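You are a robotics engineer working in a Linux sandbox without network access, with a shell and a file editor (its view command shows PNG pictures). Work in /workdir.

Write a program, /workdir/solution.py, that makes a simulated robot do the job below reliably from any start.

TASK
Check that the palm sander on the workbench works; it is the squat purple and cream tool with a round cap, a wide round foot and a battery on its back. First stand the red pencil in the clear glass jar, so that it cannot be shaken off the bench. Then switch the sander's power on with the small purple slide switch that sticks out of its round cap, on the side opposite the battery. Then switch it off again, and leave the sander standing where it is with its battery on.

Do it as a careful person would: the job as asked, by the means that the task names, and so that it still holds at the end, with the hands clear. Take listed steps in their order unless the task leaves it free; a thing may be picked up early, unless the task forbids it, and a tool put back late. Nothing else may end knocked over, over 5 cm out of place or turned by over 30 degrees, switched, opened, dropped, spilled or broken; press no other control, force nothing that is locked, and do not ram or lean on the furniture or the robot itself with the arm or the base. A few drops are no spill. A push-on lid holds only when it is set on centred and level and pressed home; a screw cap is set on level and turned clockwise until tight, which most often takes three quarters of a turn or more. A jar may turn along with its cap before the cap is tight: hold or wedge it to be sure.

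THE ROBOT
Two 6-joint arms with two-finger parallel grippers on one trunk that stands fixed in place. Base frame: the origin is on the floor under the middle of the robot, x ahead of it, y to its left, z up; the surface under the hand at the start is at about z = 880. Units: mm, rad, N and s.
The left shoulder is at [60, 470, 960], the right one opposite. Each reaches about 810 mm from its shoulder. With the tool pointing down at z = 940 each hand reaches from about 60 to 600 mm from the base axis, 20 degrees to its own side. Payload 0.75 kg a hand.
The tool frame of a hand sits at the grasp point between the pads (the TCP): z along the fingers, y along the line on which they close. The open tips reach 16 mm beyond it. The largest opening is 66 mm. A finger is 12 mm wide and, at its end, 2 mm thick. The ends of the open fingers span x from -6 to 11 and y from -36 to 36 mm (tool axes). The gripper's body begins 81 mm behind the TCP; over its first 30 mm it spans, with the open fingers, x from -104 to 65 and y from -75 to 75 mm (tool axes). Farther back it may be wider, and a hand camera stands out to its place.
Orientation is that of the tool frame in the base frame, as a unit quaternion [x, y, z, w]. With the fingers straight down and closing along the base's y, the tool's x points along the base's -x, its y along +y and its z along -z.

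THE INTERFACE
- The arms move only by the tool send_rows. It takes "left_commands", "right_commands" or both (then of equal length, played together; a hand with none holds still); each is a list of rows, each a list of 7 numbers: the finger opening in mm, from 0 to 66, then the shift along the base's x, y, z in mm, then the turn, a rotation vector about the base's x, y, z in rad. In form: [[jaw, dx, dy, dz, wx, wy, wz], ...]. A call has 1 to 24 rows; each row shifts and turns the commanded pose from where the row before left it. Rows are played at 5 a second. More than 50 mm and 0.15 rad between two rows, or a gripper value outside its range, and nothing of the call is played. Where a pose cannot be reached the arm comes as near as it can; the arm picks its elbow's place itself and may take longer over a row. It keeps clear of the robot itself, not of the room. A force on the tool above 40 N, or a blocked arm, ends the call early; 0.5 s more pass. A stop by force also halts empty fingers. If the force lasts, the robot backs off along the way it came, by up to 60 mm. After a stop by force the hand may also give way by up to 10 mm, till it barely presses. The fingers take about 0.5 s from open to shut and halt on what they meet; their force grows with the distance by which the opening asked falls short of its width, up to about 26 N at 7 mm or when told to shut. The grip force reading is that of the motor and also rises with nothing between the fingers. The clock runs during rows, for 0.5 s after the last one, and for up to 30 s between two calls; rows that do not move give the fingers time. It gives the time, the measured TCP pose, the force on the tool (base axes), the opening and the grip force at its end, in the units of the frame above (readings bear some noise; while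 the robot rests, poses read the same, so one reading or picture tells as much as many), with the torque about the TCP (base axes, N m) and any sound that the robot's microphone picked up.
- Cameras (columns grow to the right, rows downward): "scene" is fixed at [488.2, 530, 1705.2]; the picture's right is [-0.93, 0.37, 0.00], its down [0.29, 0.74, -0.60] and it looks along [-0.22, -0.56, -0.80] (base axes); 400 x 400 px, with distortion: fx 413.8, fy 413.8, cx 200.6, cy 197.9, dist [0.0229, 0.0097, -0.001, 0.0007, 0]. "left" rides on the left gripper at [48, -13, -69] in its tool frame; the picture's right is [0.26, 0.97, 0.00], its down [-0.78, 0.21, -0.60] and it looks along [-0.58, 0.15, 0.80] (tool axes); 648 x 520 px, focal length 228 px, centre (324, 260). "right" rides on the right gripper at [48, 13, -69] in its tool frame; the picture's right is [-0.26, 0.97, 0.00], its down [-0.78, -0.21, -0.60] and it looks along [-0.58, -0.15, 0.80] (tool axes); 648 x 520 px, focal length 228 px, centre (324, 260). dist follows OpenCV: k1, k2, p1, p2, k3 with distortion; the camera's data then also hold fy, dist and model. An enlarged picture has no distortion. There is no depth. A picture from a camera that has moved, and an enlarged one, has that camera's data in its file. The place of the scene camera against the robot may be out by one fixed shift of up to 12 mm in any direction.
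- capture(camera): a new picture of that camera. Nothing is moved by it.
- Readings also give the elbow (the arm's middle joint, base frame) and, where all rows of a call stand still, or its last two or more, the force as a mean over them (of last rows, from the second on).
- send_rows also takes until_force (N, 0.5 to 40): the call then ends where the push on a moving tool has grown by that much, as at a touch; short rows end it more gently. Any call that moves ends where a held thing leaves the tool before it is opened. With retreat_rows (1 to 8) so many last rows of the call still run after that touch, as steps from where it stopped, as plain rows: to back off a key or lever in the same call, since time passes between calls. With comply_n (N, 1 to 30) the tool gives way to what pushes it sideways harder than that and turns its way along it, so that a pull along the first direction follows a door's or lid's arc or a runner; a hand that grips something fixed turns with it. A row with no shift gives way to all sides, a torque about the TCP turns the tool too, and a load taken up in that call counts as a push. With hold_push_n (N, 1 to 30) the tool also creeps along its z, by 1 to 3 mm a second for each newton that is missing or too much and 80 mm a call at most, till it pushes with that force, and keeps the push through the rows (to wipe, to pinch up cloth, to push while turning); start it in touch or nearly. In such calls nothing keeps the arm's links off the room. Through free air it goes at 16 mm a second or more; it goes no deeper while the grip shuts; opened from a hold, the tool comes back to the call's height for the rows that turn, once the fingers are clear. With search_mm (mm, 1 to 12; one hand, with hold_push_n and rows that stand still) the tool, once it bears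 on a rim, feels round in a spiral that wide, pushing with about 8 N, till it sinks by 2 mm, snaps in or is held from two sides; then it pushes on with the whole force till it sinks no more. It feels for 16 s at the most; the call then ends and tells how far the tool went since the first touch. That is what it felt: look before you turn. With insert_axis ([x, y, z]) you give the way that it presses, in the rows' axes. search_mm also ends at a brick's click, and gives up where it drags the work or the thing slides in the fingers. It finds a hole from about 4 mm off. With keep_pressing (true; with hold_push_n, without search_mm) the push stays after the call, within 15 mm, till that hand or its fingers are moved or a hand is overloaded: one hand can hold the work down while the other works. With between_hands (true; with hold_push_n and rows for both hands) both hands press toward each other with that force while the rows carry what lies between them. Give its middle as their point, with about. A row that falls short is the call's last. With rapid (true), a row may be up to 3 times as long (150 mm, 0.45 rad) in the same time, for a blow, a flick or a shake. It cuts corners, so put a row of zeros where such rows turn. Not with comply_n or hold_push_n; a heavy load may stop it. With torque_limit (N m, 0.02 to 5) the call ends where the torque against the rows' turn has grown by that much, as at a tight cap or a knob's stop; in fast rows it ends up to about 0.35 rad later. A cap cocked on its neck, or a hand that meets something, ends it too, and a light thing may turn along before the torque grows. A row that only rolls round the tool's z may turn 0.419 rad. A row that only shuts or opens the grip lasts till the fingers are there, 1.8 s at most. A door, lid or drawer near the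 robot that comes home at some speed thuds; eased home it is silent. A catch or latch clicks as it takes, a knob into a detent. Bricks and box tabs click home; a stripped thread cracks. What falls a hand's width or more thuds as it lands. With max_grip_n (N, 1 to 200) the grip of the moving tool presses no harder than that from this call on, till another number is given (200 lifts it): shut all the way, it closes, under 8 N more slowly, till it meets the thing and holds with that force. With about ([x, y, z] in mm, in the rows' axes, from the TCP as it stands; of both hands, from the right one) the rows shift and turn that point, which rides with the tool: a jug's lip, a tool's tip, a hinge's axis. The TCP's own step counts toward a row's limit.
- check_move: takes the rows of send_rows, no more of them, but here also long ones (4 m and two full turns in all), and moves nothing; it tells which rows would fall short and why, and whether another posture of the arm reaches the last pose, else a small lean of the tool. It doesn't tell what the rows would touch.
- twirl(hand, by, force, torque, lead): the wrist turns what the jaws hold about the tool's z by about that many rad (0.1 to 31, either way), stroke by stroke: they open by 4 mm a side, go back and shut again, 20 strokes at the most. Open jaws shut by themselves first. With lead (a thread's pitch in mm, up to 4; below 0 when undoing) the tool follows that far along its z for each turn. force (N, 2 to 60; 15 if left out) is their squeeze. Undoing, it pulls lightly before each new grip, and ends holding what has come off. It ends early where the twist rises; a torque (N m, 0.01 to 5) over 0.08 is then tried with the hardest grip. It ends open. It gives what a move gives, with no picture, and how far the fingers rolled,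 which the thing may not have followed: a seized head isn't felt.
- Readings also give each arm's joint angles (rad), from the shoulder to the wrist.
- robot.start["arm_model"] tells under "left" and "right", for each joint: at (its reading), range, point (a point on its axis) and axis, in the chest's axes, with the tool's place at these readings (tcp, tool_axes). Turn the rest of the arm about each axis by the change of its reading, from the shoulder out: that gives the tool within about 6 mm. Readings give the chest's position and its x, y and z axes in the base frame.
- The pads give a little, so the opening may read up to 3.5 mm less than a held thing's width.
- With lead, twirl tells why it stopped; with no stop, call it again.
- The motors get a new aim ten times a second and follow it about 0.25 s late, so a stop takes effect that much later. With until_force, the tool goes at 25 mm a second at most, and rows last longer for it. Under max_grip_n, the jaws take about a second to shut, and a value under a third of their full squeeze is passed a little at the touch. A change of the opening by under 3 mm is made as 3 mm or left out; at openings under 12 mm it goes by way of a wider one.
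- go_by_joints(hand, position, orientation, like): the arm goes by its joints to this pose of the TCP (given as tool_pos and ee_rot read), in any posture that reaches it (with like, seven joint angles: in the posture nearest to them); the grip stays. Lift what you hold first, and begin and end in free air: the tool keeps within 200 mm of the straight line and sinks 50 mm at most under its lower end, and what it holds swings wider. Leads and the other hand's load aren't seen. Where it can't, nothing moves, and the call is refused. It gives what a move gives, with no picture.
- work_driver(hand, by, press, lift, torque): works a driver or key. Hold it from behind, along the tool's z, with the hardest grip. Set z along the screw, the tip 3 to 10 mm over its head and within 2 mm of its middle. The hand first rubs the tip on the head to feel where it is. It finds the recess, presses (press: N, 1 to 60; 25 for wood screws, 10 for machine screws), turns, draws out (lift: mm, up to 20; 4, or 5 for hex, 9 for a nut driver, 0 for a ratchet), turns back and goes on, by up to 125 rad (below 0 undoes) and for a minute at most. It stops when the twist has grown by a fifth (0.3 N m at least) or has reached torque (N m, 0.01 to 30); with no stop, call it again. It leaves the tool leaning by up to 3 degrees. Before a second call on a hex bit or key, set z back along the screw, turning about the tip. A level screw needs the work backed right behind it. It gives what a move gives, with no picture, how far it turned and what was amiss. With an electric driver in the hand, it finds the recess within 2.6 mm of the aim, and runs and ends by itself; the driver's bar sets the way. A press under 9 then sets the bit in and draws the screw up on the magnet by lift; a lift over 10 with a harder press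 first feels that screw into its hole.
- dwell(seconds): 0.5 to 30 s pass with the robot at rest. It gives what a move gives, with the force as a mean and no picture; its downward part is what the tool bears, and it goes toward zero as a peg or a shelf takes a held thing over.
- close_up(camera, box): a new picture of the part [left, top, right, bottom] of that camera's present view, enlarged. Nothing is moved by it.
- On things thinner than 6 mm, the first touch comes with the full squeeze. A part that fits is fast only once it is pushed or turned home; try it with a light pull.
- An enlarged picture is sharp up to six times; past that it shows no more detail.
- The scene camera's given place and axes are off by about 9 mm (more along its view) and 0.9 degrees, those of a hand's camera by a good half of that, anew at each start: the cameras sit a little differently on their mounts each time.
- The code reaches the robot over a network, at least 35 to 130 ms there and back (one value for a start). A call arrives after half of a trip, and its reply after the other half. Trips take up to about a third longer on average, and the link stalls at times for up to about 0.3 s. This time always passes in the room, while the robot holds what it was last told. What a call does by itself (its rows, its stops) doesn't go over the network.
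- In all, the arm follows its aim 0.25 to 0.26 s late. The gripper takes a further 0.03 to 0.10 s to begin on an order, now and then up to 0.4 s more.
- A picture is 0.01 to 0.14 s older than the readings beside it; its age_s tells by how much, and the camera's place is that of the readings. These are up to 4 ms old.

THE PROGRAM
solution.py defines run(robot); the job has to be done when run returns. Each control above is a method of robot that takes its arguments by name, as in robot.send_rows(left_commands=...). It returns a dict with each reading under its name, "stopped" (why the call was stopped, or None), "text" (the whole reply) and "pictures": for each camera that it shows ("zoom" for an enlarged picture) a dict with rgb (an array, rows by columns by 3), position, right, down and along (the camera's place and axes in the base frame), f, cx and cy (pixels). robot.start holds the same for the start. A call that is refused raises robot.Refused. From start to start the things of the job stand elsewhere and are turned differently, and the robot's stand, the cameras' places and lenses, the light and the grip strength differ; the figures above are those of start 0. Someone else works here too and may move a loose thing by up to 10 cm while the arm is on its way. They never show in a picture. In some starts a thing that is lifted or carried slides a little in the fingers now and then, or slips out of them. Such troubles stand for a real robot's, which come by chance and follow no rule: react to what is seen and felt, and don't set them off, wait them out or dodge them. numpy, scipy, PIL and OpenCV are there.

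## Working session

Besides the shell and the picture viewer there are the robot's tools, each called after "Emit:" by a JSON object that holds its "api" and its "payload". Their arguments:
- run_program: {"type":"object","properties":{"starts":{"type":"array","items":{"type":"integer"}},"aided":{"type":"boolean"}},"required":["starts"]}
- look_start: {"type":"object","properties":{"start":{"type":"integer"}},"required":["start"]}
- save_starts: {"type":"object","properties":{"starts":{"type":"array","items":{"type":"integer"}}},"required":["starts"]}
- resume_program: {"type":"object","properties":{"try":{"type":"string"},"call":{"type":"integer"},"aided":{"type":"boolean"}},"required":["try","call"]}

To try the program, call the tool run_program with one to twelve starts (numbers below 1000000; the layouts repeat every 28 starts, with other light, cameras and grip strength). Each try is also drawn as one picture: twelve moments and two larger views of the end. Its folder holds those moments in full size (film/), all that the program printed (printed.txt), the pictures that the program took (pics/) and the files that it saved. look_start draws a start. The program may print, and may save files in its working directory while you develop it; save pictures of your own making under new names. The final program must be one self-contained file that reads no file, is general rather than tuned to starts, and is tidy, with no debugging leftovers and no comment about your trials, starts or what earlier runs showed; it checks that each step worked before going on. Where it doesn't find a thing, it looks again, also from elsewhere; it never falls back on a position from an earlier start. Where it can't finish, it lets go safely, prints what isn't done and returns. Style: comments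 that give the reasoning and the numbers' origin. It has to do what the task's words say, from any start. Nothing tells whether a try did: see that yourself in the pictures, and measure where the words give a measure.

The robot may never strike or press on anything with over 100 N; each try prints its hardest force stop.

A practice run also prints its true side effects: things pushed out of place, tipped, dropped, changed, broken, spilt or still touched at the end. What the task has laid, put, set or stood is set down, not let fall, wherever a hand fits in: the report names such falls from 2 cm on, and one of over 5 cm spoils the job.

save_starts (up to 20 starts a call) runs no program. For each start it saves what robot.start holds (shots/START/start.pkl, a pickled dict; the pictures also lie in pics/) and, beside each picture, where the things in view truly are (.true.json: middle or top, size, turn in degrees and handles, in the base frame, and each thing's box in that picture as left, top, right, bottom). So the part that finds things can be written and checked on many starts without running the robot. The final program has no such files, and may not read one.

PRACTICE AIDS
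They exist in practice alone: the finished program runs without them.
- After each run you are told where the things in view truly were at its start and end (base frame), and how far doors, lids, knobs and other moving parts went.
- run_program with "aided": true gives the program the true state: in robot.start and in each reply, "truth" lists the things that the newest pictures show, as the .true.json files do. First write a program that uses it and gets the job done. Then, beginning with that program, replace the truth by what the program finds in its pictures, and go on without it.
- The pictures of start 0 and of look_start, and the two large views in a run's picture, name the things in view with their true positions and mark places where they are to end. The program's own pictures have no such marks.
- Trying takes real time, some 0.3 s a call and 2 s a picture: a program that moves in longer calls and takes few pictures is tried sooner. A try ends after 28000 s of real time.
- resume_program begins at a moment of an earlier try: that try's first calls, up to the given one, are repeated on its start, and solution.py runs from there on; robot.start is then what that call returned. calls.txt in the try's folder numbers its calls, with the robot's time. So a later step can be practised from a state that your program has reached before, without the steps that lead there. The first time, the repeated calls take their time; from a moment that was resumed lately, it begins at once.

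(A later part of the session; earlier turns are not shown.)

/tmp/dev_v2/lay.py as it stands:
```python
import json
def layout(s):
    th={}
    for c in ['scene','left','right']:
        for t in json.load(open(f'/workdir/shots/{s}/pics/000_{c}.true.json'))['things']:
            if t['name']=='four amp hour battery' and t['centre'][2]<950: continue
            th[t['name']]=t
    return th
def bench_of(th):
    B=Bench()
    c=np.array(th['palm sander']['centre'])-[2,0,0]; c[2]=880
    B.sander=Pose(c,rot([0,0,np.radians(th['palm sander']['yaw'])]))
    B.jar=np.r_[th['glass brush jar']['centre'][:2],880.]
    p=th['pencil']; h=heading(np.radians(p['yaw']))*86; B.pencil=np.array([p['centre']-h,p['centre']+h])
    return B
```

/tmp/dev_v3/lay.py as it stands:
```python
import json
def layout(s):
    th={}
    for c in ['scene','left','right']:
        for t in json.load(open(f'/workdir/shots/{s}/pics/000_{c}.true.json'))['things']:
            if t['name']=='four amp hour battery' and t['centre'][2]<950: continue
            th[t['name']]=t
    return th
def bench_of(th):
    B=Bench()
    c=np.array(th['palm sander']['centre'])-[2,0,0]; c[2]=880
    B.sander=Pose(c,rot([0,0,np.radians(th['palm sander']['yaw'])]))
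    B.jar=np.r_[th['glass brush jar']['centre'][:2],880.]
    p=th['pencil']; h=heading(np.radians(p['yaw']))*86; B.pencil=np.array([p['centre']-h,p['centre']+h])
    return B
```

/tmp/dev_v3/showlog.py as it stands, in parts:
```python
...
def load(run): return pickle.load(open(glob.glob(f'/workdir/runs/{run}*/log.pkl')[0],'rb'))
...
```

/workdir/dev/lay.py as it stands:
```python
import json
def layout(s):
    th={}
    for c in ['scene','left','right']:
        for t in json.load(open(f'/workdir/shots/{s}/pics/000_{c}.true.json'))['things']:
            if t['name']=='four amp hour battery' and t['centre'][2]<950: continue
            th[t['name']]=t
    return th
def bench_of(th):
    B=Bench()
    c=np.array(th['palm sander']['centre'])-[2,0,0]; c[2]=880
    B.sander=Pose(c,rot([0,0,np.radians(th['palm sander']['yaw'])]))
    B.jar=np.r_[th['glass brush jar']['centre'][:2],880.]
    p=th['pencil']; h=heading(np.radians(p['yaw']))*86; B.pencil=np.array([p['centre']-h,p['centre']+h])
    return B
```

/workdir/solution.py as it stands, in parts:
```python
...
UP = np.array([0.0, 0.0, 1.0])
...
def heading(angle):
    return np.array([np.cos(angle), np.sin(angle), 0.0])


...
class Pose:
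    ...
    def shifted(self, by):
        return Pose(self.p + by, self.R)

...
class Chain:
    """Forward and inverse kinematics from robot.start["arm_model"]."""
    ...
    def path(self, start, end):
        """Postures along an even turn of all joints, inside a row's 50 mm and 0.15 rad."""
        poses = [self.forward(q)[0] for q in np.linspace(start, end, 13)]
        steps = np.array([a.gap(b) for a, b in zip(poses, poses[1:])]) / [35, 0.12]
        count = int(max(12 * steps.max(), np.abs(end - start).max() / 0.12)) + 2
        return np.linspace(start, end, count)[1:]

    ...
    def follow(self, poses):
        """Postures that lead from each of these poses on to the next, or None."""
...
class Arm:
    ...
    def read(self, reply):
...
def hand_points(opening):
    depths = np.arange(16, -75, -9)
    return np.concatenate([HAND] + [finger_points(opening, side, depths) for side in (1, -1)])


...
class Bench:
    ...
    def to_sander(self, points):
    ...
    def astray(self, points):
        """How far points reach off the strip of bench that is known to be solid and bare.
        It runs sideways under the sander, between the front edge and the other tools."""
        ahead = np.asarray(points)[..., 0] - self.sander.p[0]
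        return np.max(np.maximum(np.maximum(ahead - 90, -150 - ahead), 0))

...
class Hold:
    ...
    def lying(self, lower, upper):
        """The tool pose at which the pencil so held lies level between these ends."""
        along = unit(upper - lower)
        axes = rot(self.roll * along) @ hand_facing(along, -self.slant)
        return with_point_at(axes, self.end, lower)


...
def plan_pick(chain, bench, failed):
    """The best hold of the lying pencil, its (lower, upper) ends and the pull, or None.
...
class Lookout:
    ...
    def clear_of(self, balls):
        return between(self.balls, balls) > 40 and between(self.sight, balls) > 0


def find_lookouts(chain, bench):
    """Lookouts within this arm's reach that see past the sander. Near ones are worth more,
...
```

Emit:
{"api": "run_program", "payload": {"starts": [235,184,187,189,163,164,165,166,167,168,169,171]}}

```text
start 235: the program ran to its end; ended at 283 s after 223 calls; force stops 0; side effects: none; picture: runs/029_start235/film.png
truly, at the start (base frame, mm): pencil middle [437.0, 103.0, 884.0], turned 99.0 degrees; glass brush jar middle [513.0, 271.0, 934.0], turned -40.0 degrees; sander switch middle [545.0, -75.0, 1002.0], slid to 0.0 (shut 0.0, open 9.0); four amp hour battery middle [550.0, 45.0, 972.0], turned -90.0 degrees; palm sander middle [552.0, -30.0, 951.0], turned -90.0 degrees; medium sanding disc middle [550.0, -30.0, 881.0], turned -90.0 degrees
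truly, at the end (base frame, mm): pencil middle [449.0, 276.0, 970.0], turned 105.0 degrees; glass brush jar middle [452.0, 275.0, 934.0], turned -38.0 degrees; sander switch middle [549.0, -76.0, 1002.0], slid to 0.0 (shut 0.0, open 9.0)
truly, parts that move: sander switch slides from 0 (shut) to 9 (open) mm: 0 at the start, 0 to 9 on the way, 0 at the end; left workbench drawer slides from 0 (shut) to 380 (open) mm: 0 at the start, 0 to 0 on the way, 0 at the end; middle workbench drawer slides from 0 (shut) to 380 (open) mm: 0 at the start, 0 to 0 on the way, 0 at the end; purple driver bit turns from 0 (shut) to 360 (open) degrees: -0 at the start, -0 to -0 on the way, -0 at the end; purple driver trigger slides from 0 (shut) to 8 (open) mm: -0 at the start, -0 to -0 on the way, -0 at the end; purple driver direction switch slides from -4 (shut) to 4 (open) mm: -4 at the start, -4 to -4 on the way, -4 at the end; router switch slides from 0 (shut) to 9 (open) mm: -0 at the start, -0 to -0 on the way, -0 at the end; fourth cleat screw slides from 0 (shut) to 8 (open) mm: 8 at the start, 8 to 8 on the way, 8 at the end
Setback: the hand has met something above the pencil.
Setback: the pencil cannot be brought to the jar as it is held.

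start 184: the program ran to its end; ended at 210 s after 166 calls; force stops 0; side effects: none; picture: runs/029_start184/film.png
truly, at the start (base frame, mm): pencil middle [361.0, 186.0, 884.0], turned 79.0 degrees; glass brush jar middle [457.0, 117.0, 934.0], turned 21.0 degrees; sander switch middle [496.0, -125.0, 1002.0], slid to 0.0 (shut 0.0, open 9.0); four amp hour battery middle [500.0, -5.0, 972.0], turned -90.0 degrees; palm sander middle [502.0, -80.0, 951.0], turned -90.0 degrees; medium sanding disc middle [500.0, -80.0, 881.0], turned -90.0 degrees
truly, at the end (base frame, mm): pencil middle [450.0, 137.0, 969.0], turned 103.0 degrees; glass brush jar middle [457.0, 117.0, 934.0], turned 21.0 degrees; sander switch middle [495.0, -125.0, 1002.0], slid to 0.0 (shut 0.0, open 9.0)
truly, parts that move: sander switch slides from 0 (shut) to 9 (open) mm: 0 at the start, 0 to 9 on the way, 0 at the end; left workbench drawer slides from 0 (shut) to 380 (open) mm: 0 at the start, 0 to 0 on the way, 0 at the end; middle workbench drawer slides from 0 (shut) to 380 (open) mm: 0 at the start, 0 to 0 on the way, 0 at the end; purple driver bit turns from 0 (shut) to 360 (open) degrees: -0 at the start, -0 to -0 on the way, -0 at the end; purple driver trigger slides from 0 (shut) to 8 (open) mm: -0 at the start, -0 to -0 on the way, -0 at the end; fourth cleat screw slides from 0 (shut) to 8 (open) mm: 8 at the start, 8 to 8 on the way, 8 at the end; third cleat screw slides from 0 (shut) to 8 (open) mm: 8 at the start, 8 to 8 on the way, 8 at the end; second cleat screw slides from 0 (shut) to 8 (open) mm: 8 at the start, 8 to 8 on the way, 8 at the end
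Setback: the pencil is no longer where it lay.

start 187: the program ran to its end; ended at 239 s after 186 calls; force stops 0; side effects: none; picture: runs/029_start187/film.png
truly, at the start (base frame, mm): pencil middle [442.0, 199.0, 884.0], turned 36.0 degrees; glass brush jar middle [481.0, 363.0, 934.0], turned -25.0 degrees; sander switch middle [446.0, 25.0, 1002.0], slid to 0.0 (shut 0.0, open 9.0); four amp hour battery middle [450.0, 145.0, 972.0], turned -90.0 degrees; palm sander middle [452.0, 70.0, 951.0], turned -90.0 degrees; medium sanding disc middle [450.0, 70.0, 881.0], turned -90.0 degrees; steel parts dish middle [625.0, -485.0, 901.0], turned -90.0 degrees; sanding block middle [610.0, -357.0, 895.0], turned -6.0 degrees; pine cleat middle [592.0, 310.0, 894.0], turned -90.0 degrees
truly, at the end (base frame, mm): pencil middle [446.0, 423.0, 969.0], turned -85.0 degrees; glass brush jar middle [450.0, 443.0, 934.0], turned -26.0 degrees; sander switch middle [447.0, 25.0, 1002.0], slid to 0.0 (shut 0.0, open 9.0); four amp hour battery middle [450.0, 145.0, 972.0], turned -89.0 degrees; first cleat screw middle [592.0, 388.0, 909.0], slid to 8.0 (shut 0.0, open 8.0); second cleat screw middle [592.0, 336.0, 909.0], slid to 8.0 (shut 0.0, open 8.0); third cleat screw middle [592.0, 284.0, 909.0], slid to 8.0 (shut 0.0, open 8.0); pine cleat middle [592.0, 310.0, 894.0], turned -90.0 degrees; sanding block middle [610.0, -357.0, 895.0], turned -6.0 degrees
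truly, parts that move: sander switch slides from 0 (shut) to 9 (open) mm: 0 at the start, 0 to 9 on the way, 0 at the end; fourth cleat screw slides from 0 (shut) to 8 (open) mm: 8 at the start, 8 to 8 on the way, 8 at the end; third cleat screw slides from 0 (shut) to 8 (open) mm: 8 at the start, 8 to 8 on the way, 8 at the end; left workbench drawer slides from 0 (shut) to 380 (open) mm: 0 at the start, 0 to 0 on the way, 0 at the end; purple driver trigger slides from 0 (shut) to 8 (open) mm: -0 at the start, -0 to -0 on the way, -0 at the end; purple driver bit turns from 0 (shut) to 360 (open) degrees: -0 at the start, -0 to -0 on the way, -0 at the end; purple driver direction switch slides from -4 (shut) to 4 (open) mm: -4 at the start, -4 to -4 on the way, -4 at the end; middle workbench drawer slides from 0 (shut) to 380 (open) mm: 0 at the start, 0 to 0 on the way, 0 at the end
Setback: the jar does not stay in its place.

start 189: the program ran to its end; ended at 184 s after 141 calls; force stops 0; side effects: none; picture: runs/029_start189/film.png
truly, at the start (base frame, mm): pencil middle [320.0, 228.0, 884.0], turned 59.0 degrees; glass brush jar middle [455.0, 350.0, 934.0], turned -137.0 degrees; four amp hour battery middle [450.0, 145.0, 972.0], turned -90.0 degrees; palm sander middle [452.0, 70.0, 951.0], turned -90.0 degrees; medium sanding disc middle [450.0, 70.0, 881.0], turned -90.0 degrees; steel parts dish middle [625.0, -485.0, 901.0], turned -90.0 degrees; sanding block middle [610.0, -357.0, 895.0], turned -6.0 degrees; pine cleat middle [592.0, 310.0, 894.0], turned -90.0 degrees
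truly, at the end (base frame, mm): pencil middle [461.0, 370.0, 968.0], turned -120.0 degrees; glass brush jar middle [455.0, 350.0, 934.0], turned -137.0 degrees; sander switch middle [450.0, 25.0, 1002.0], slid to 0.0 (shut 0.0, open 9.0); four amp hour battery middle [450.0, 145.0, 972.0], turned -88.0 degrees; first cleat screw middle [592.0, 388.0, 909.0], slid to 8.0 (shut 0.0, open 8.0); second cleat screw middle [592.0, 336.0, 909.0], slid to 8.0 (shut 0.0, open 8.0); third cleat screw middle [592.0, 284.0, 909.0], slid to 8.0 (shut 0.0, open 8.0); sanding block middle [610.0, -357.0, 895.0], turned -6.0 degrees; pine cleat middle [592.0, 310.0, 894.0], turned -90.0 degrees
truly, parts that move: sander switch slides from 0 (shut) to 9 (open) mm: 0 at the start, 0 to 9 on the way, 0 at the end; third cleat screw slides from 0 (shut) to 8 (open) mm: 8 at the start, 8 to 8 on the way, 8 at the end; second cleat screw slides from 0 (shut) to 8 (open) mm: 8 at the start, 8 to 8 on the way, 8 at the end; fourth cleat screw slides from 0 (shut) to 8 (open) mm: 8 at the start, 8 to 8 on the way, 8 at the end; left workbench drawer slides from 0 (shut) to 380 (open) mm: 0 at the start, 0 to 0 on the way, 0 at the end; middle workbench drawer slides from 0 (shut) to 380 (open) mm: 0 at the start, 0 to 0 on the way, 0 at the end; purple driver bit turns from 0 (shut) to 360 (open) degrees: -0 at the start, -0 to -0 on the way, -0 at the end; purple driver trigger slides from 0 (shut) to 8 (open) mm: -0 at the start, -0 to -0 on the way, -0 at the end

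start 163: the program ran to its end; ended at 211 s after 156 calls; force stops 0; side effects: none; picture: runs/029_start163/film.png
truly, at the start (base frame, mm): pencil middle [391.0, 72.0, 884.0], turned -121.0 degrees; glass brush jar middle [388.0, 242.0, 934.0], turned -106.0 degrees; sander switch middle [396.0, -125.0, 1002.0], slid to 0.0 (shut 0.0, open 9.0); four amp hour battery middle [400.0, -5.0, 972.0], turned -90.0 degrees; palm sander middle [402.0, -80.0, 951.0], turned -90.0 degrees; medium sanding disc middle [400.0, -80.0, 881.0], turned -90.0 degrees; fourth cleat screw middle [542.0, 82.0, 909.0], slid to 8.0 (shut 0.0, open 8.0); third cleat screw middle [542.0, 134.0, 909.0], slid to 8.0 (shut 0.0, open 8.0); second cleat screw middle [542.0, 186.0, 909.0], slid to 8.0 (shut 0.0, open 8.0); pine cleat middle [542.0, 160.0, 894.0], turned -90.0 degrees; purple driver bit middle [555.0, -184.0, 909.0], turned to -0.0 degrees (shut 0.0, open 360.0); purple driver trigger middle [611.0, -136.0, 911.0], slid to -0.0 (shut 0.0, open 8.0)
truly, at the end (base frame, mm): pencil middle [397.0, 237.0, 960.0], turned 156.0 degrees; glass brush jar middle [388.0, 242.0, 934.0], turned -107.0 degrees; sander switch middle [394.0, -125.0, 1002.0], slid to 0.0 (shut 0.0, open 9.0); sanding block middle [560.0, -507.0, 895.0], turned -6.0 degrees; first cleat screw middle [542.0, 238.0, 909.0], slid to 8.0 (shut 0.0, open 8.0); pencilled plywood panel middle [580.0, -350.0, 889.0], turned -92.0 degrees; coarse sanding disc middle [580.0, 365.0, 881.0], turned -95.0 degrees; palm sander middle [401.0, -80.0, 951.0], turned -91.0 degrees; second cleat screw middle [542.0, 186.0, 909.0], slid to 8.0 (shut 0.0, open 8.0)
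truly, parts that move: sander switch slides from 0 (shut) to 9 (open) mm: 0 at the start, 0 to 9 on the way, 0 at the end; fourth cleat screw slides from 0 (shut) to 8 (open) mm: 8 at the start, 8 to 8 on the way, 8 at the end; third cleat screw slides from 0 (shut) to 8 (open) mm: 8 at the start, 8 to 8 on the way, 8 at the end; second cleat screw slides from 0 (shut) to 8 (open) mm: 8 at the start, 8 to 8 on the way, 8 at the end; purple driver bit turns from 0 (shut) to 360 (open) degrees: -0 at the start, -0 to -0 on the way, -0 at the end; purple driver trigger slides from 0 (shut) to 8 (open) mm: -0 at the start, -0 to -0 on the way, -0 at the end; first cleat screw slides from 0 (shut) to 8 (open) mm: 8 at the start, 8 to 8 on the way, 8 at the end; left workbench drawer slides from 0 (shut) to 380 (open) mm: 0 at the start, 0 to 0 on the way, 0 at the end
Setback: the pencil is not in the fingers.

start 164: the program ran to its end; ended at 206 s after 156 calls; force stops 0; side effects: none; picture: runs/029_start164/film.png
truly, at the start (base frame, mm): pencil middle [336.0, 247.0, 884.0], turned -124.0 degrees; glass brush jar middle [458.0, 86.0, 934.0], turned 59.0 degrees; sander switch middle [446.0, -125.0, 1002.0], slid to 0.0 (shut 0.0, open 9.0); four amp hour battery middle [450.0, -5.0, 972.0], turned -90.0 degrees; palm sander middle [452.0, -80.0, 951.0], turned -90.0 degrees; medium sanding disc middle [450.0, -80.0, 881.0], turned -90.0 degrees; purple driver bit middle [605.0, -184.0, 909.0], turned to -0.0 degrees (shut 0.0, open 360.0)
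truly, at the end (base frame, mm): pencil middle [453.0, 105.0, 968.0], turned -82.0 degrees; glass brush jar middle [458.0, 86.0, 934.0], turned 59.0 degrees; sander switch middle [447.0, -125.0, 1002.0], slid to 0.0 (shut 0.0, open 9.0); sanding block middle [610.0, -507.0, 895.0], turned -6.0 degrees
truly, parts that move: sander switch slides from 0 (shut) to 9 (open) mm: 0 at the start, 0 to 9 on the way, 0 at the end; purple driver bit turns from 0 (shut) to 360 (open) degrees: -0 at the start, -0 to -0 on the way, -0 at the end; third cleat screw slides from 0 (shut) to 8 (open) mm: 8 at the start, 8 to 8 on the way, 8 at the end; fourth cleat screw slides from 0 (shut) to 8 (open) mm: 8 at the start, 8 to 8 on the way, 8 at the end; left workbench drawer slides from 0 (shut) to 380 (open) mm: 0 at the start, 0 to 0 on the way, 0 at the end; middle workbench drawer slides from 0 (shut) to 380 (open) mm: 0 at the start, 0 to 0 on the way, 0 at the end; second cleat screw slides from 0 (shut) to 8 (open) mm: 8 at the start, 8 to 8 on the way, 8 at the end; first cleat screw slides from 0 (shut) to 8 (open) mm: 8 at the start, 8 to 8 on the way, 8 at the end
Setback: the pencil is no longer where it lay.

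start 165: the program ran to its end; ended at 192 s after 154 calls; force stops 0; side effects: none; picture: runs/029_start165/film.png
truly, at the start (base frame, mm): pencil middle [332.0, 132.0, 884.0], turned 76.0 degrees; glass brush jar middle [424.0, 173.0, 934.0], turned 117.0 degrees; sander switch middle [395.0, -125.0, 1002.0], slid to 0.0 (shut 0.0, open 9.0); four amp hour battery middle [400.0, -5.0, 972.0], turned -90.0 degrees; palm sander middle [402.0, -80.0, 951.0], turned -90.0 degrees; medium sanding disc middle [400.0, -80.0, 881.0], turned -90.0 degrees; pine cleat middle [542.0, 160.0, 894.0], turned -90.0 degrees; purple driver bit middle [555.0, -184.0, 909.0], turned to -0.0 degrees (shut 0.0, open 360.0); purple driver trigger middle [611.0, -136.0, 911.0], slid to -0.0 (shut 0.0, open 8.0)
truly, at the end (base frame, mm): pencil middle [443.0, 169.0, 967.0], turned 161.0 degrees; glass brush jar middle [424.0, 173.0, 934.0], turned 117.0 degrees; sander switch middle [397.0, -125.0, 1002.0], slid to 0.0 (shut 0.0, open 9.0); sanding block middle [560.0, -507.0, 895.0], turned -6.0 degrees; first cleat screw middle [542.0, 238.0, 909.0], slid to 8.0 (shut 0.0, open 8.0); pencilled plywood panel middle [580.0, -350.0, 889.0], turned -92.0 degrees; coarse sanding disc middle [580.0, 365.0, 881.0], turned -95.0 degrees; palm sander middle [403.0, -80.0, 951.0], turned -89.0 degrees; second cleat screw middle [542.0, 186.0, 909.0], slid to 8.0 (shut 0.0, open 8.0)
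truly, parts that move: sander switch slides from 0 (shut) to 9 (open) mm: 0 at the start, 0 to 9 on the way, 0 at the end; purple driver bit turns from 0 (shut) to 360 (open) degrees: -0 at the start, -0 to -0 on the way, -0 at the end; purple driver trigger slides from 0 (shut) to 8 (open) mm: -0 at the start, -0 to -0 on the way, -0 at the end; third cleat screw slides from 0 (shut) to 8 (open) mm: 8 at the start, 8 to 8 on the way, 8 at the end; second cleat screw slides from 0 (shut) to 8 (open) mm: 8 at the start, 8 to 8 on the way, 8 at the end; fourth cleat screw slides from 0 (shut) to 8 (open) mm: 8 at the start, 8 to 8 on the way, 8 at the end; left workbench drawer slides from 0 (shut) to 380 (open) mm: 0 at the start, 0 to 0 on the way, 0 at the end; middle workbench drawer slides from 0 (shut) to 380 (open) mm: 0 at the start, 0 to 0 on the way, 0 at the end

start 166: the program ran to its end; ended at 210 s after 161 calls; force stops 0; side effects: none; picture: runs/029_start166/film.png
truly, at the start (base frame, mm): pencil middle [281.0, 223.0, 884.0], turned -85.0 degrees; glass brush jar middle [363.0, 195.0, 934.0], turned 90.0 degrees; sander switch middle [396.0, -75.0, 1002.0], slid to 0.0 (shut 0.0, open 9.0); four amp hour battery middle [400.0, 45.0, 972.0], turned -90.0 degrees; palm sander middle [402.0, -30.0, 951.0], turned -90.0 degrees; medium sanding disc middle [400.0, -30.0, 881.0], turned -90.0 degrees; sanding block middle [560.0, -457.0, 895.0], turned -6.0 degrees; steel parts dish middle [575.0, -585.0, 901.0], turned -90.0 degrees; pine cleat middle [542.0, 210.0, 894.0], turned -90.0 degrees; pencilled plywood panel middle [580.0, -300.0, 889.0], turned -92.0 degrees
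truly, at the end (base frame, mm): pencil middle [356.0, 187.0, 961.0], turned 32.0 degrees; glass brush jar middle [363.0, 195.0, 934.0], turned 90.0 degrees; sander switch middle [394.0, -76.0, 1002.0], slid to 0.0 (shut 0.0, open 9.0); sanding block middle [560.0, -457.0, 895.0], turned -6.0 degrees; first cleat screw middle [542.0, 288.0, 909.0], slid to 8.0 (shut 0.0, open 8.0); second cleat screw middle [542.0, 236.0, 909.0], slid to 8.0 (shut 0.0, open 8.0); coarse sanding disc middle [580.0, 415.0, 881.0], turned -95.0 degrees; pencilled plywood panel middle [580.0, -300.0, 889.0], turned -92.0 degrees; steel parts dish middle [575.0, -585.0, 901.0], turned -90.0 degrees; pine cleat middle [542.0, 210.0, 894.0], turned -90.0 degrees; four amp hour battery middle [400.0, 43.0, 972.0], turned -91.0 degrees; third cleat screw middle [542.0, 184.0, 909.0], slid to 8.0 (shut 0.0, open 8.0)
truly, parts that move: sander switch slides from 0 (shut) to 9 (open) mm: 0 at the start, 0 to 9 on the way, 0 at the end; fourth cleat screw slides from 0 (shut) to 8 (open) mm: 8 at the start, 8 to 8 on the way, 8 at the end; third cleat screw slides from 0 (shut) to 8 (open) mm: 8 at the start, 8 to 8 on the way, 8 at the end; left workbench drawer slides from 0 (shut) to 380 (open) mm: 0 at the start, 0 to 0 on the way, 0 at the end; first cleat screw slides from 0 (shut) to 8 (open) mm: 8 at the start, 8 to 8 on the way, 8 at the end; middle workbench drawer slides from 0 (shut) to 380 (open) mm: 0 at the start, 0 to 0 on the way, 0 at the end; second cleat screw slides from 0 (shut) to 8 (open) mm: 8 at the start, 8 to 8 on the way, 8 at the end; purple driver bit turns from 0 (shut) to 360 (open) degrees: -0 at the start, -0 to -0 on the way, -0 at the end
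Setback: the pencil is no longer where it lay.

start 167: the program ran to its end; ended at 182 s after 142 calls; force stops 0; side effects: none; picture: runs/029_start167/film.png
truly, at the start (base frame, mm): pencil middle [317.0, 42.0, 884.0], turned 66.0 degrees; glass brush jar middle [483.0, 173.0, 934.0], turned 26.0 degrees; sander switch middle [445.0, -125.0, 1002.0], slid to 0.0 (shut 0.0, open 9.0); four amp hour battery middle [450.0, -5.0, 972.0], turned -90.0 degrees; palm sander middle [452.0, -80.0, 951.0], turned -90.0 degrees; medium sanding disc middle [450.0, -80.0, 881.0], turned -90.0 degrees; purple driver bit middle [605.0, -184.0, 909.0], turned to -0.0 degrees (shut 0.0, open 360.0)
truly, at the end (base frame, mm): pencil middle [499.0, 163.0, 967.0], turned -34.0 degrees; glass brush jar middle [483.0, 173.0, 934.0], turned 26.0 degrees; sander switch middle [447.0, -126.0, 1002.0], slid to 0.1 (shut 0.0, open 9.0); sanding block middle [610.0, -507.0, 895.0], turned -6.0 degrees
truly, parts that move: sander switch slides from 0 (shut) to 9 (open) mm: 0 at the start, 0 to 9 on the way, 0.1 at the end; purple driver bit turns from 0 (shut) to 360 (open) degrees: -0 at the start, -0 to -0 on the way, -0 at the end; third cleat screw slides from 0 (shut) to 8 (open) mm: 8 at the start, 8 to 8 on the way, 8 at the end; fourth cleat screw slides from 0 (shut) to 8 (open) mm: 8 at the start, 8 to 8 on the way, 8 at the end; second cleat screw slides from 0 (shut) to 8 (open) mm: 8 at the start, 8 to 8 on the way, 8 at the end; left workbench drawer slides from 0 (shut) to 380 (open) mm: 0 at the start, 0 to 0 on the way, 0 at the end; middle workbench drawer slides from 0 (shut) to 380 (open) mm: 0 at the start, 0 to 0 on the way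, 0 at the end; purple driver trigger slides from 0 (shut) to 8 (open) mm: -0 at the start, -0 to -0 on the way, -0 at the end

start 168: the program ran to its end; ended at 191 s after 148 calls; force stops 0; side effects: none; picture: runs/029_start168/film.png
truly, at the start (base frame, mm): pencil middle [408.0, 110.0, 884.0], turned -176.0 degrees; glass brush jar middle [456.0, 293.0, 934.0], turned 124.0 degrees; four amp hour battery middle [450.0, 45.0, 972.0], turned -90.0 degrees; palm sander middle [452.0, -30.0, 951.0], turned -90.0 degrees; medium sanding disc middle [450.0, -30.0, 881.0], turned -90.0 degrees; sanding block middle [610.0, -457.0, 895.0], turned -6.0 degrees; fourth cleat screw middle [592.0, 132.0, 909.0], slid to 8.0 (shut 0.0, open 8.0); third cleat screw middle [592.0, 184.0, 909.0], slid to 8.0 (shut 0.0, open 8.0); steel parts dish middle [625.0, -585.0, 901.0], turned -90.0 degrees; pine cleat middle [592.0, 210.0, 894.0], turned -90.0 degrees
truly, at the end (base frame, mm): pencil middle [458.0, 314.0, 969.0], turned 78.0 degrees; glass brush jar middle [456.0, 293.0, 934.0], turned 124.0 degrees; sander switch middle [447.0, -75.0, 1002.0], slid to 0.1 (shut 0.0, open 9.0); first cleat screw middle [592.0, 288.0, 909.0], slid to 8.0 (shut 0.0, open 8.0); sanding block middle [610.0, -457.0, 895.0], turned -6.0 degrees
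truly, parts that move: fourth cleat screw slides from 0 (shut) to 8 (open) mm: 8 at the start, 8 to 8 on the way, 8 at the end; third cleat screw slides from 0 (shut) to 8 (open) mm: 8 at the start, 8 to 8 on the way, 8 at the end; sander switch slides from 0 (shut) to 9 (open) mm: 0 at the start, 0 to 9 on the way, 0.1 at the end; left workbench drawer slides from 0 (shut) to 380 (open) mm: 0 at the start, 0 to 0 on the way, 0 at the end; middle workbench drawer slides from 0 (shut) to 380 (open) mm: 0 at the start, 0 to 0 on the way, 0 at the end; purple driver bit turns from 0 (shut) to 360 (open) degrees: -0 at the start, -0 to -0 on the way, -0 at the end; first cleat screw slides from 0 (shut) to 8 (open) mm: 8 at the start, 8 to 8 on the way, 8 at the end; second cleat screw slides from 0 (shut) to 8 (open) mm: 8 at the start, 8 to 8 on the way, 8 at the end

start 169: the program ran to its end; ended at 181 s after 134 calls; force stops 0; side effects: none; picture: runs/029_start169/film.png
truly, at the start (base frame, mm): pencil middle [344.0, 84.0, 884.0], turned -70.0 degrees; glass brush jar middle [447.0, 262.0, 934.0], turned -76.0 degrees; sander switch middle [446.0, -125.0, 1002.0], slid to 0.0 (shut 0.0, open 9.0); four amp hour battery middle [450.0, -5.0, 972.0], turned -90.0 degrees; palm sander middle [452.0, -80.0, 951.0], turned -90.0 degrees; medium sanding disc middle [450.0, -80.0, 881.0], turned -90.0 degrees; purple driver bit middle [605.0, -184.0, 909.0], turned to -0.0 degrees (shut 0.0, open 360.0)
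truly, at the end (base frame, mm): pencil middle [457.0, 280.0, 968.0], turned -128.0 degrees; glass brush jar middle [447.0, 262.0, 934.0], turned -76.0 degrees; sander switch middle [446.0, -125.0, 1002.0], slid to 0.0 (shut 0.0, open 9.0); sanding block middle [610.0, -507.0, 895.0], turned -6.0 degrees
truly, parts that move: sander switch slides from 0 (shut) to 9 (open) mm: 0 at the start, 0 to 9 on the way, 0 at the end; purple driver bit turns from 0 (shut) to 360 (open) degrees: -0 at the start, -0 to -0 on the way, -0 at the end; fourth cleat screw slides from 0 (shut) to 8 (open) mm: 8 at the start, 8 to 8 on the way, 8 at the end; left workbench drawer slides from 0 (shut) to 380 (open) mm: 0 at the start, 0 to 0 on the way, 0 at the end; middle workbench drawer slides from 0 (shut) to 380 (open) mm: 0 at the start, 0 to 0 on the way, 0 at the end; purple driver trigger slides from 0 (shut) to 8 (open) mm: -0 at the start, -0 to -0 on the way, -0 at the end; purple driver direction switch slides from -4 (shut) to 4 (open) mm: -4 at the start, -4 to -4 on the way, -4 at the end; first cleat screw slides from 0 (shut) to 8 (open) mm: 8 at the start, 8 to 8 on the way, 8 at the end

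start 171: the program ran to its end; ended at 223 s after 162 calls; force stops 0; side effects: none; picture: runs/029_start171/film.png
truly, at the start (base frame, mm): pencil middle [284.0, 39.0, 884.0], turned 92.0 degrees; glass brush jar middle [422.0, 123.0, 934.0], turned 121.0 degrees; sander switch middle [395.0, -175.0, 1002.0], slid to 0.0 (shut 0.0, open 9.0); palm sander middle [402.0, -130.0, 951.0], turned -90.0 degrees; four amp hour battery middle [400.0, -55.0, 972.0], turned -90.0 degrees; medium sanding disc middle [400.0, -130.0, 881.0], turned -90.0 degrees; purple driver bit middle [554.0, -234.0, 909.0], turned to -0.0 degrees (shut 0.0, open 360.0); thick pine board middle [590.0, 540.0, 897.0], turned -87.0 degrees; purple driver trigger middle [611.0, -186.0, 911.0], slid to -0.0 (shut 0.0, open 8.0); coarse sanding disc middle [580.0, 315.0, 881.0], turned -95.0 degrees; impact driver middle [636.0, -176.0, 915.0], turned -90.0 degrees; pencilled plywood panel middle [580.0, -400.0, 889.0], turned -92.0 degrees
truly, at the end (base frame, mm): pencil middle [436.0, 139.0, 969.0], turned 57.0 degrees; glass brush jar middle [422.0, 123.0, 934.0], turned 121.0 degrees; sander switch middle [400.0, -175.0, 1002.0], slid to 0.1 (shut 0.0, open 9.0); palm sander middle [405.0, -130.0, 951.0], turned -88.0 degrees; pencilled plywood panel middle [580.0, -400.0, 889.0], turned -92.0 degrees; sanding block middle [560.0, -557.0, 895.0], turned -6.0 degrees; purple driver bit middle [554.0, -234.0, 909.0], turned to -0.0 degrees (shut 0.0, open 360.0); coarse sanding disc middle [580.0, 315.0, 881.0], turned -95.0 degrees; thick pine board middle [590.0, 540.0, 897.0], turned -87.0 degrees; medium sanding disc middle [403.0, -130.0, 881.0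], turned -88.0 degrees; four amp hour battery middle [400.0, -55.0, 972.0], turned -88.0 degrees; first cleat screw middle [542.0, 188.0, 909.0], slid to 8.0 (shut 0.0, open 8.0)
truly, parts that move: sander switch slides from 0 (shut) to 9 (open) mm: 0 at the start, 0 to 9 on the way, 0.1 at the end; purple driver bit turns from 0 (shut) to 360 (open) degrees: -0 at the start, -0 to -0 on the way, -0 at the end; purple driver trigger slides from 0 (shut) to 8 (open) mm: -0 at the start, -0 to -0 on the way, -0 at the end; second cleat screw slides from 0 (shut) to 8 (open) mm: 8 at the start, 8 to 8 on the way, 8 at the end; third cleat screw slides from 0 (shut) to 8 (open) mm: 8 at the start, 8 to 8 on the way, 8 at the end; fourth cleat screw slides from 0 (shut) to 8 (open) mm: 8 at the start, 8 to 8 on the way, 8 at the end; left workbench drawer slides from 0 (shut) to 380 (open) mm: 0 at the start, 0 to 0 on the way, 0 at the end; middle workbench drawer slides from 0 (shut) to 380 (open) mm: 0 at the start, 0 to 0 on the way, 0 at the end
Setback: the pencil is no longer where it lay.
```

View /workdir/runs/029_start235/film.png

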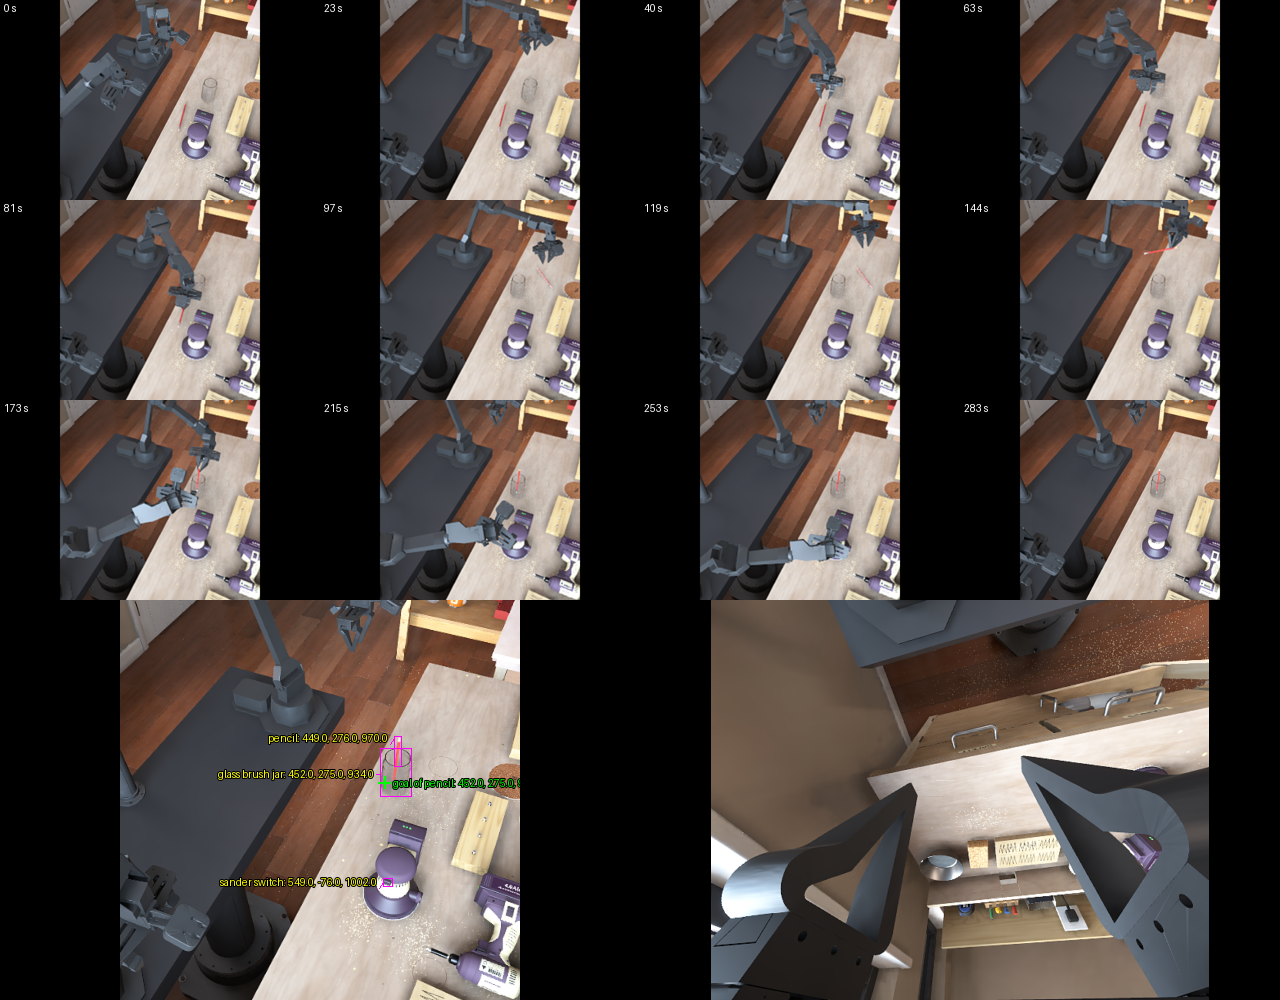

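```bash
cd /workdir/runs/029_start235; ls . film | head -40; ls pics | wc -l; cat printed.txt; grep -v send_rows calls.txt | head -70
```

```text
.:
calls.txt
film
film.png
pics
printed.txt
solution.py

film:
00_0s.png
01_23s.png
02_40s.png
03_63s.png
04_81s.png
05_97s.png
06_119s.png
07_144s.png
08_173s.png
09_215s.png
10_253s.png
11_283s.png
104
Setback: the hand has met something above the pencil.
Setback: the pencil cannot be brought to the jar as it is held.
8 13.2 s close_up
9 13.6 s close_up
10 13.6 s close_up
14 17.2 s close_up
15 17.6 s close_up
21 27.5 s close_up
23 28.9 s close_up
28 36.6 s close_up
32 40.2 s close_up
34 41.6 s close_up
42 58.1 s close_up
43 58.4 s close_up
47 65.2 s close_up
50 67.9 s close_up
53 70.5 s close_up
56 73.7 s close_up
73 103.5 s close_up
74 103.9 s close_up
75 104.0 s close_up
76 104.0 s close_up
79 106.6 s close_up
85 120.9 s close_up
89 124.6 s close_up
91 126.1 s close_up
94 129.0 s close_up
107 154.8 s close_up
111 159.5 s close_up
114 163.0 s close_up
121 171.2 s close_up
124 175.1 s close_up
129 180.8 s close_up
136 192.2 s close_up
143 199.8 s close_up
148 207.1 s close_up
150 208.5 s close_up
154 213.3 s close_up
158 216.9 s close_up
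160 219.3 s close_up
162 220.6 s close_up
168 226.3 s close_up
174 231.7 s close_up
180 236.7 s close_up
186 242.5 s close_up
200 257.8 s close_up
201 257.9 s close_up
204 261.7 s close_up
206 263.0 s close_up
208 264.0 s close_up
220 277.2 s close_up
```

```bash
cd /workdir/runs/029_start235; ls pics | grep png | head -14; python3 - <<'E'
import cv2,glob,numpy as np
f=sorted(glob.glob('film/*.png'))[1:4]; p=sorted(glob.glob('pics/*zoom*.png'))
ims=[cv2.resize(cv2.imread(x),(500,500)) for x in f]
sel=[p[i] for i in (7,8,9)]; print(sel)
ims2=[cv2.resize(cv2.imread(x),(500,400)) for x in sel]
cv2.imwrite('/workdir/pics/m.png',np.vstack([np.hstack(ims),np.hstack(ims2)]))
E
sed -n 24,42p calls.txt
```

```text
000_left.png
000_right.png
000_scene.png
009_zoom.png
010_zoom.png
011_zoom.png
016_zoom.png
017_zoom.png
024_zoom.png
027_zoom.png
033_zoom.png
038_zoom.png
040_zoom.png
051_zoom.png
['pics/033_zoom.png', 'pics/038_zoom.png', 'pics/040_zoom.png']
24 33.7 s send_rows
25 34.6 s send_rows
26 35.6 s send_rows
27 36.5 s send_rows
28 36.6 s close_up
29 38.2 s send_rows
30 39.1 s send_rows
31 40.1 s send_rows
32 40.2 s close_up
33 41.6 s send_rows
34 41.6 s close_up
35 42.8 s send_rows
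36 44.5 s send_rows
37 46.1 s send_rows
38 51.5 s send_rows
39 56.1 s send_rows
40 57.1 s send_rows
41 58.0 s send_rows
42 58.1 s close_up
```

View /workdir/pics/m.png

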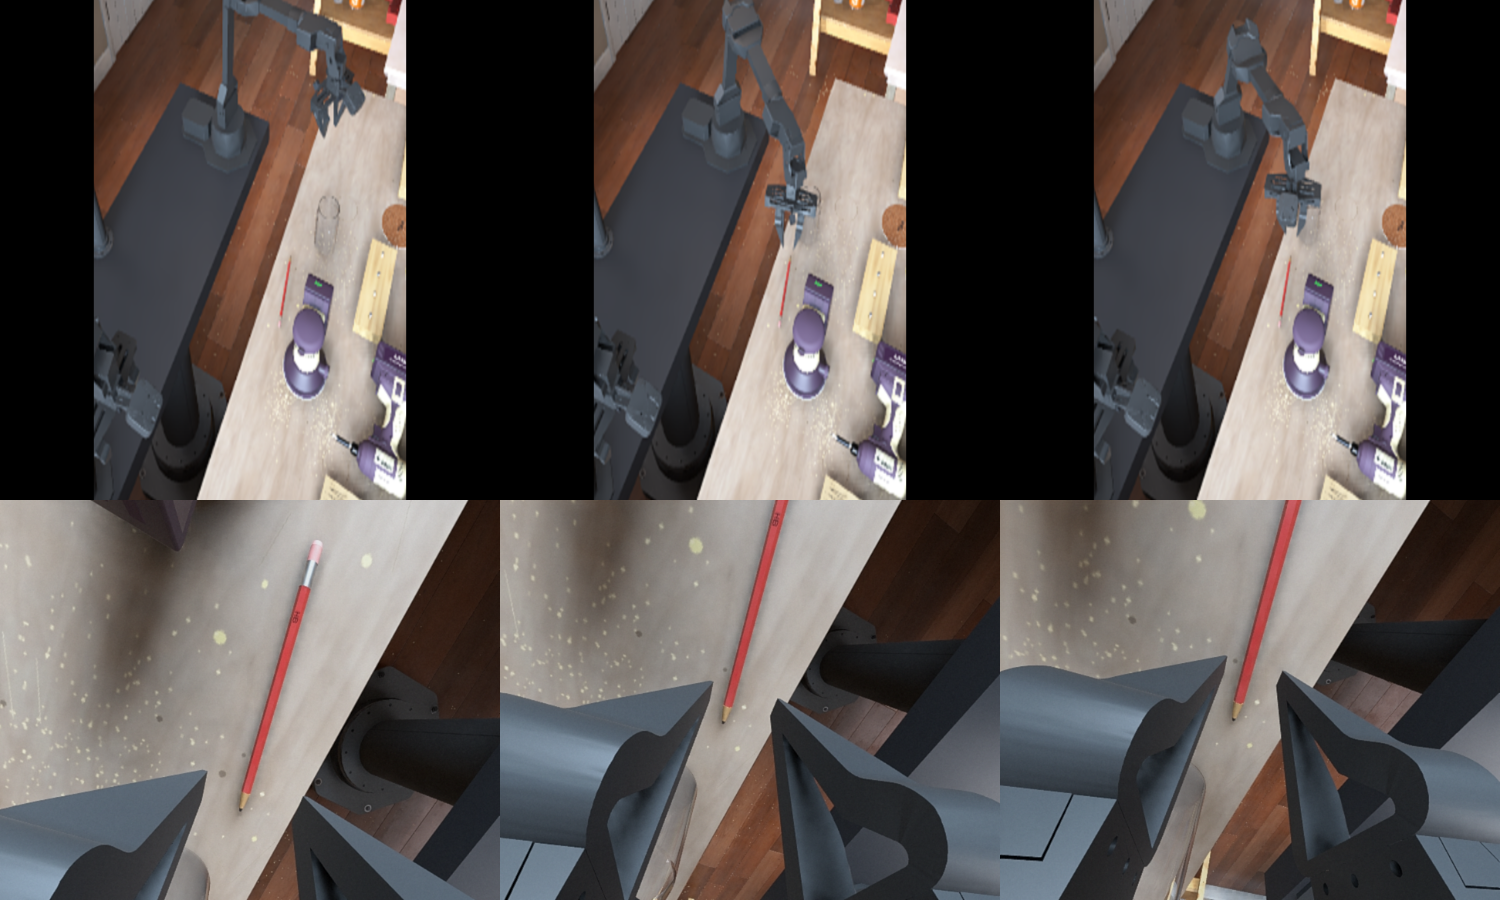

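View /workdir/runs/029_start163/film.png

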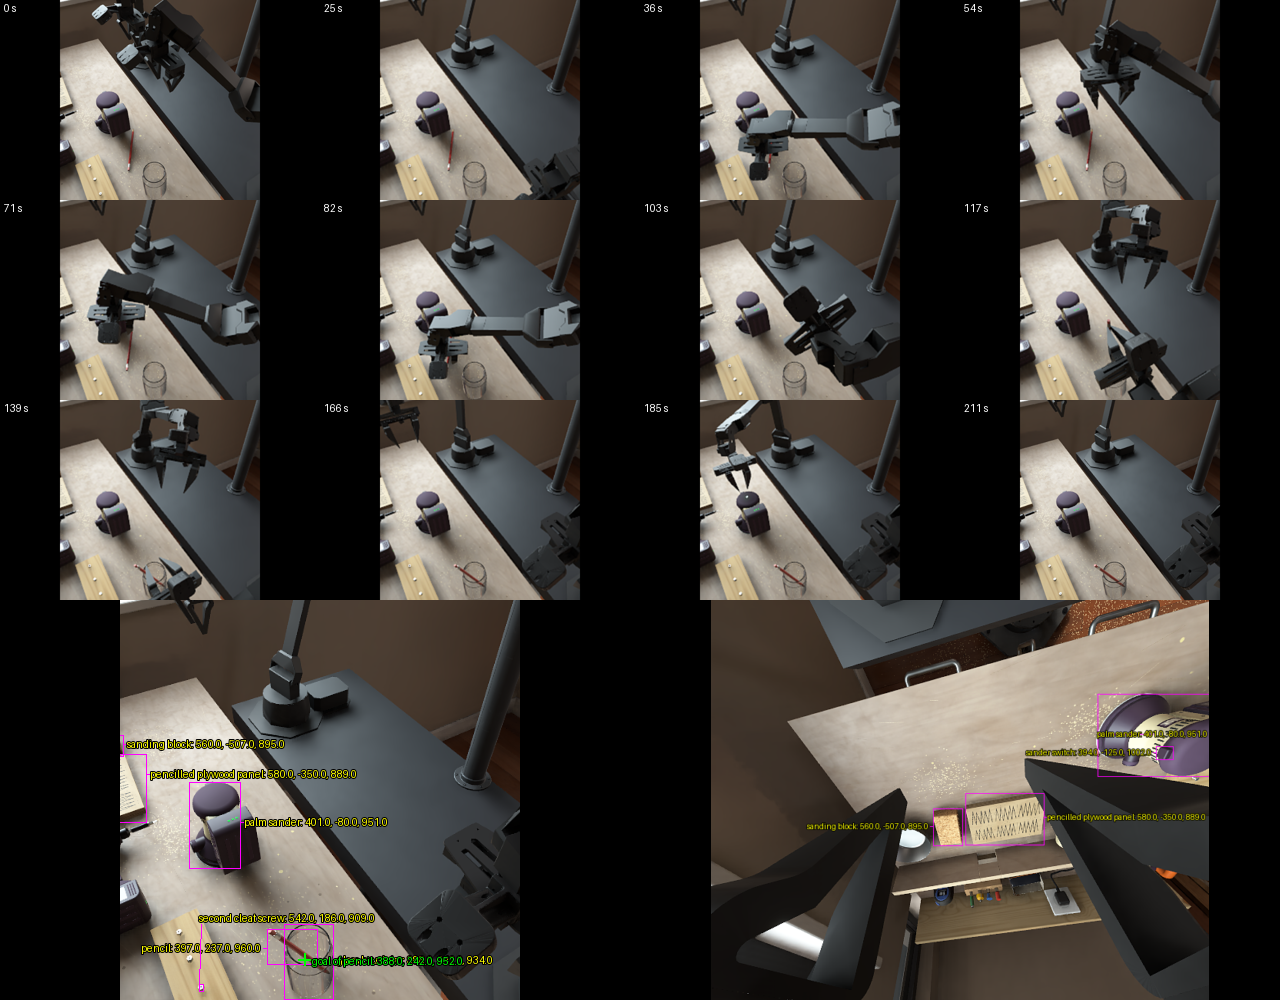

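```bash
cd /workdir/runs/029_start163; sed -n 20,60p calls.txt | paste -sd';' ; ls pics | grep png | paste -sd' '; cd ..; grep -l "not in the fingers\|left the tool" */printed.txt | paste -sd' '
```

```text
20 31.3 s send_rows;21 31.4 s close_up;22 33.3 s send_rows;23 34.3 s send_rows;24 34.4 s close_up;25 35.8 s send_rows;26 35.9 s close_up;27 37.0 s send_rows;28 38.8 s send_rows;29 38.9 s close_up;30 40.1 s send_rows;31 42.3 s send_rows;32 43.2 s send_rows;33 44.8 s send_rows;34 45.7 s send_rows;35 47.6 s send_rows;36 49.0 s send_rows;37 54.4 s send_rows;38 57.6 s send_rows;39 58.5 s send_rows;40 59.5 s send_rows;41 59.6 s close_up;42 60.1 s close_up;43 65.7 s send_rows;44 68.5 s send_rows;45 69.5 s send_rows;46 70.4 s send_rows;47 71.4 s send_rows;48 71.5 s close_up;49 73.5 s send_rows;50 74.5 s send_rows;51 75.5 s send_rows;52 75.5 s close_up;53 76.9 s send_rows;54 77.9 s send_rows;55 78.9 s send_rows;56 78.9 s close_up;57 80.1 s send_rows;58 81.9 s send_rows;59 82.0 s close_up;60 83.4 s send_rows
000_left.png 000_right.png 000_scene.png 008_zoom.png 009_zoom.png 016_zoom.png 019_zoom.png 025_zoom.png 028_zoom.png 031_zoom.png 034_zoom.png 050_zoom.png 051_zoom.png 059_zoom.png 063_zoom.png 068_zoom.png 071_zoom.png 094_zoom.png 099_zoom.png 104_zoom.png 107_zoom.png 111_zoom.png 114_zoom.png 123_zoom.png 126_zoom.png 131_zoom.png 133_zoom.png 138_zoom.png 141_zoom.png 144_zoom.png 146_zoom.png 149_zoom.png 161_zoom.png 162_zoom.png 165_zoom.png 167_zoom.png 169_zoom.png 180_zoom.png
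013_start110/printed.txt 013_start118/printed.txt 013_start120/printed.txt 015_start123/printed.txt 022_start140/printed.txt 023_start155/printed.txt 025_start151/printed.txt 027_start151/printed.txt 028_start151/printed.txt 029_start163/printed.txt
```

```bash
cd /workdir/dev; cat > t_guard.py <<'E'
import sys,pickle,numpy as np
sys.path.insert(0,'/workdir')
import solution as S
from solution import *
exec(open('/workdir/dev/lay.py').read())
rng=np.random.default_rng(0); out=[]
for l in range(28):
    st=pickle.load(open(f'/workdir/shots/{l}/start.pkl','rb')); B=bench_of(layout(l)); L,R=Chain(st,'left'),Chain(st,'right')
    hold,ends,pull=plan_pick(L,B,[]); d=hold.lying(*ends); qs=L.follow([d.shifted(150*UP),d.shifted(70*UP),d])
    balls=np.concatenate([L.balls(q) for q in qs]); looks=find_lookouts(R,B); free=[p for p in looks if p.clear_of(balls)]
    hand=d(hand_points(30)); j0=B.jar.copy(); hits=n=0
    for k in range(400):
        j=j0+rng.uniform(60,100)*heading(rng.uniform(0,7))
        if B.to_sander(j+60*UP)<40 or B.astray(j)>0 or np.linalg.norm(np.linspace(*ends,20)-j,axis=1).min()<42: continue
        n+=1; x=hand-j; hits+=np.any((np.hypot(x[:,0],x[:,1])<36)&(x[:,2]<108))
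    out.append(hits/n)
    print(l,'free',len(free),'of',len(looks),'best %.0f'%max([p.worth for p in free]+[-99]),'d %.0f'%np.linalg.norm((d.p-j0)[:2]),'P(hit|nudge) %.2f'%(hits/n))
print(np.mean(out))
E
OMP_NUM_THREADS=1 python3 t_guard.py
```

```text
0 free 40 of 172 best 23 d 224 P(hit|nudge) 0.00
1 free 83 of 218 best 28 d 176 P(hit|nudge) 0.11
2 free 156 of 156 best 36 d 153 P(hit|nudge) 0.27
3 free 288 of 396 best 36 d 143 P(hit|nudge) 0.27
4 free 258 of 262 best 36 d 128 P(hit|nudge) 0.30
5 free 80 of 80 best 36 d 166 P(hit|nudge) 0.36
6 free 429 of 429 best 36 d 129 P(hit|nudge) 0.32
7 free 106 of 188 best 30 d 230 P(hit|nudge) 0.00
8 free 246 of 362 best 36 d 139 P(hit|nudge) 0.23
9 free 245 of 363 best 36 d 176 P(hit|nudge) 0.01
10 free 443 of 443 best 36 d 234 P(hit|nudge) 0.00
11 free 0 of 158 best -99 d 149 P(hit|nudge) 0.28
12 free 153 of 153 best 36 d 232 P(hit|nudge) 0.00
13 free 109 of 360 best 33 d 165 P(hit|nudge) 0.10
14 free 364 of 364 best 36 d 137 P(hit|nudge) 0.19
15 free 327 of 327 best 36 d 134 P(hit|nudge) 0.19
16 free 321 of 321 best 36 d 149 P(hit|nudge) 0.10
17 free 237 of 237 best 36 d 177 P(hit|nudge) 0.04
18 free 359 of 359 best 36 d 126 P(hit|nudge) 0.19
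19 free 14 of 86 best 18 d 136 P(hit|nudge) 0.38
20 free 117 of 245 best 30 d 167 P(hit|nudge) 0.03
21 free 44 of 112 best 22 d 225 P(hit|nudge) 0.00
22 free 95 of 95 best 36 d 176 P(hit|nudge) 0.20
23 free 135 of 289 best 32 d 135 P(hit|nudge) 0.39
24 free 109 of 109 best 36 d 225 P(hit|nudge) 0.00
25 free 63 of 351 best 32 d 131 P(hit|nudge) 0.27
26 free 323 of 323 best 36 d 119 P(hit|nudge) 0.23
27 free 119 of 304 best 33 d 165 P(hit|nudge) 0.44
0.17507174213297413
```

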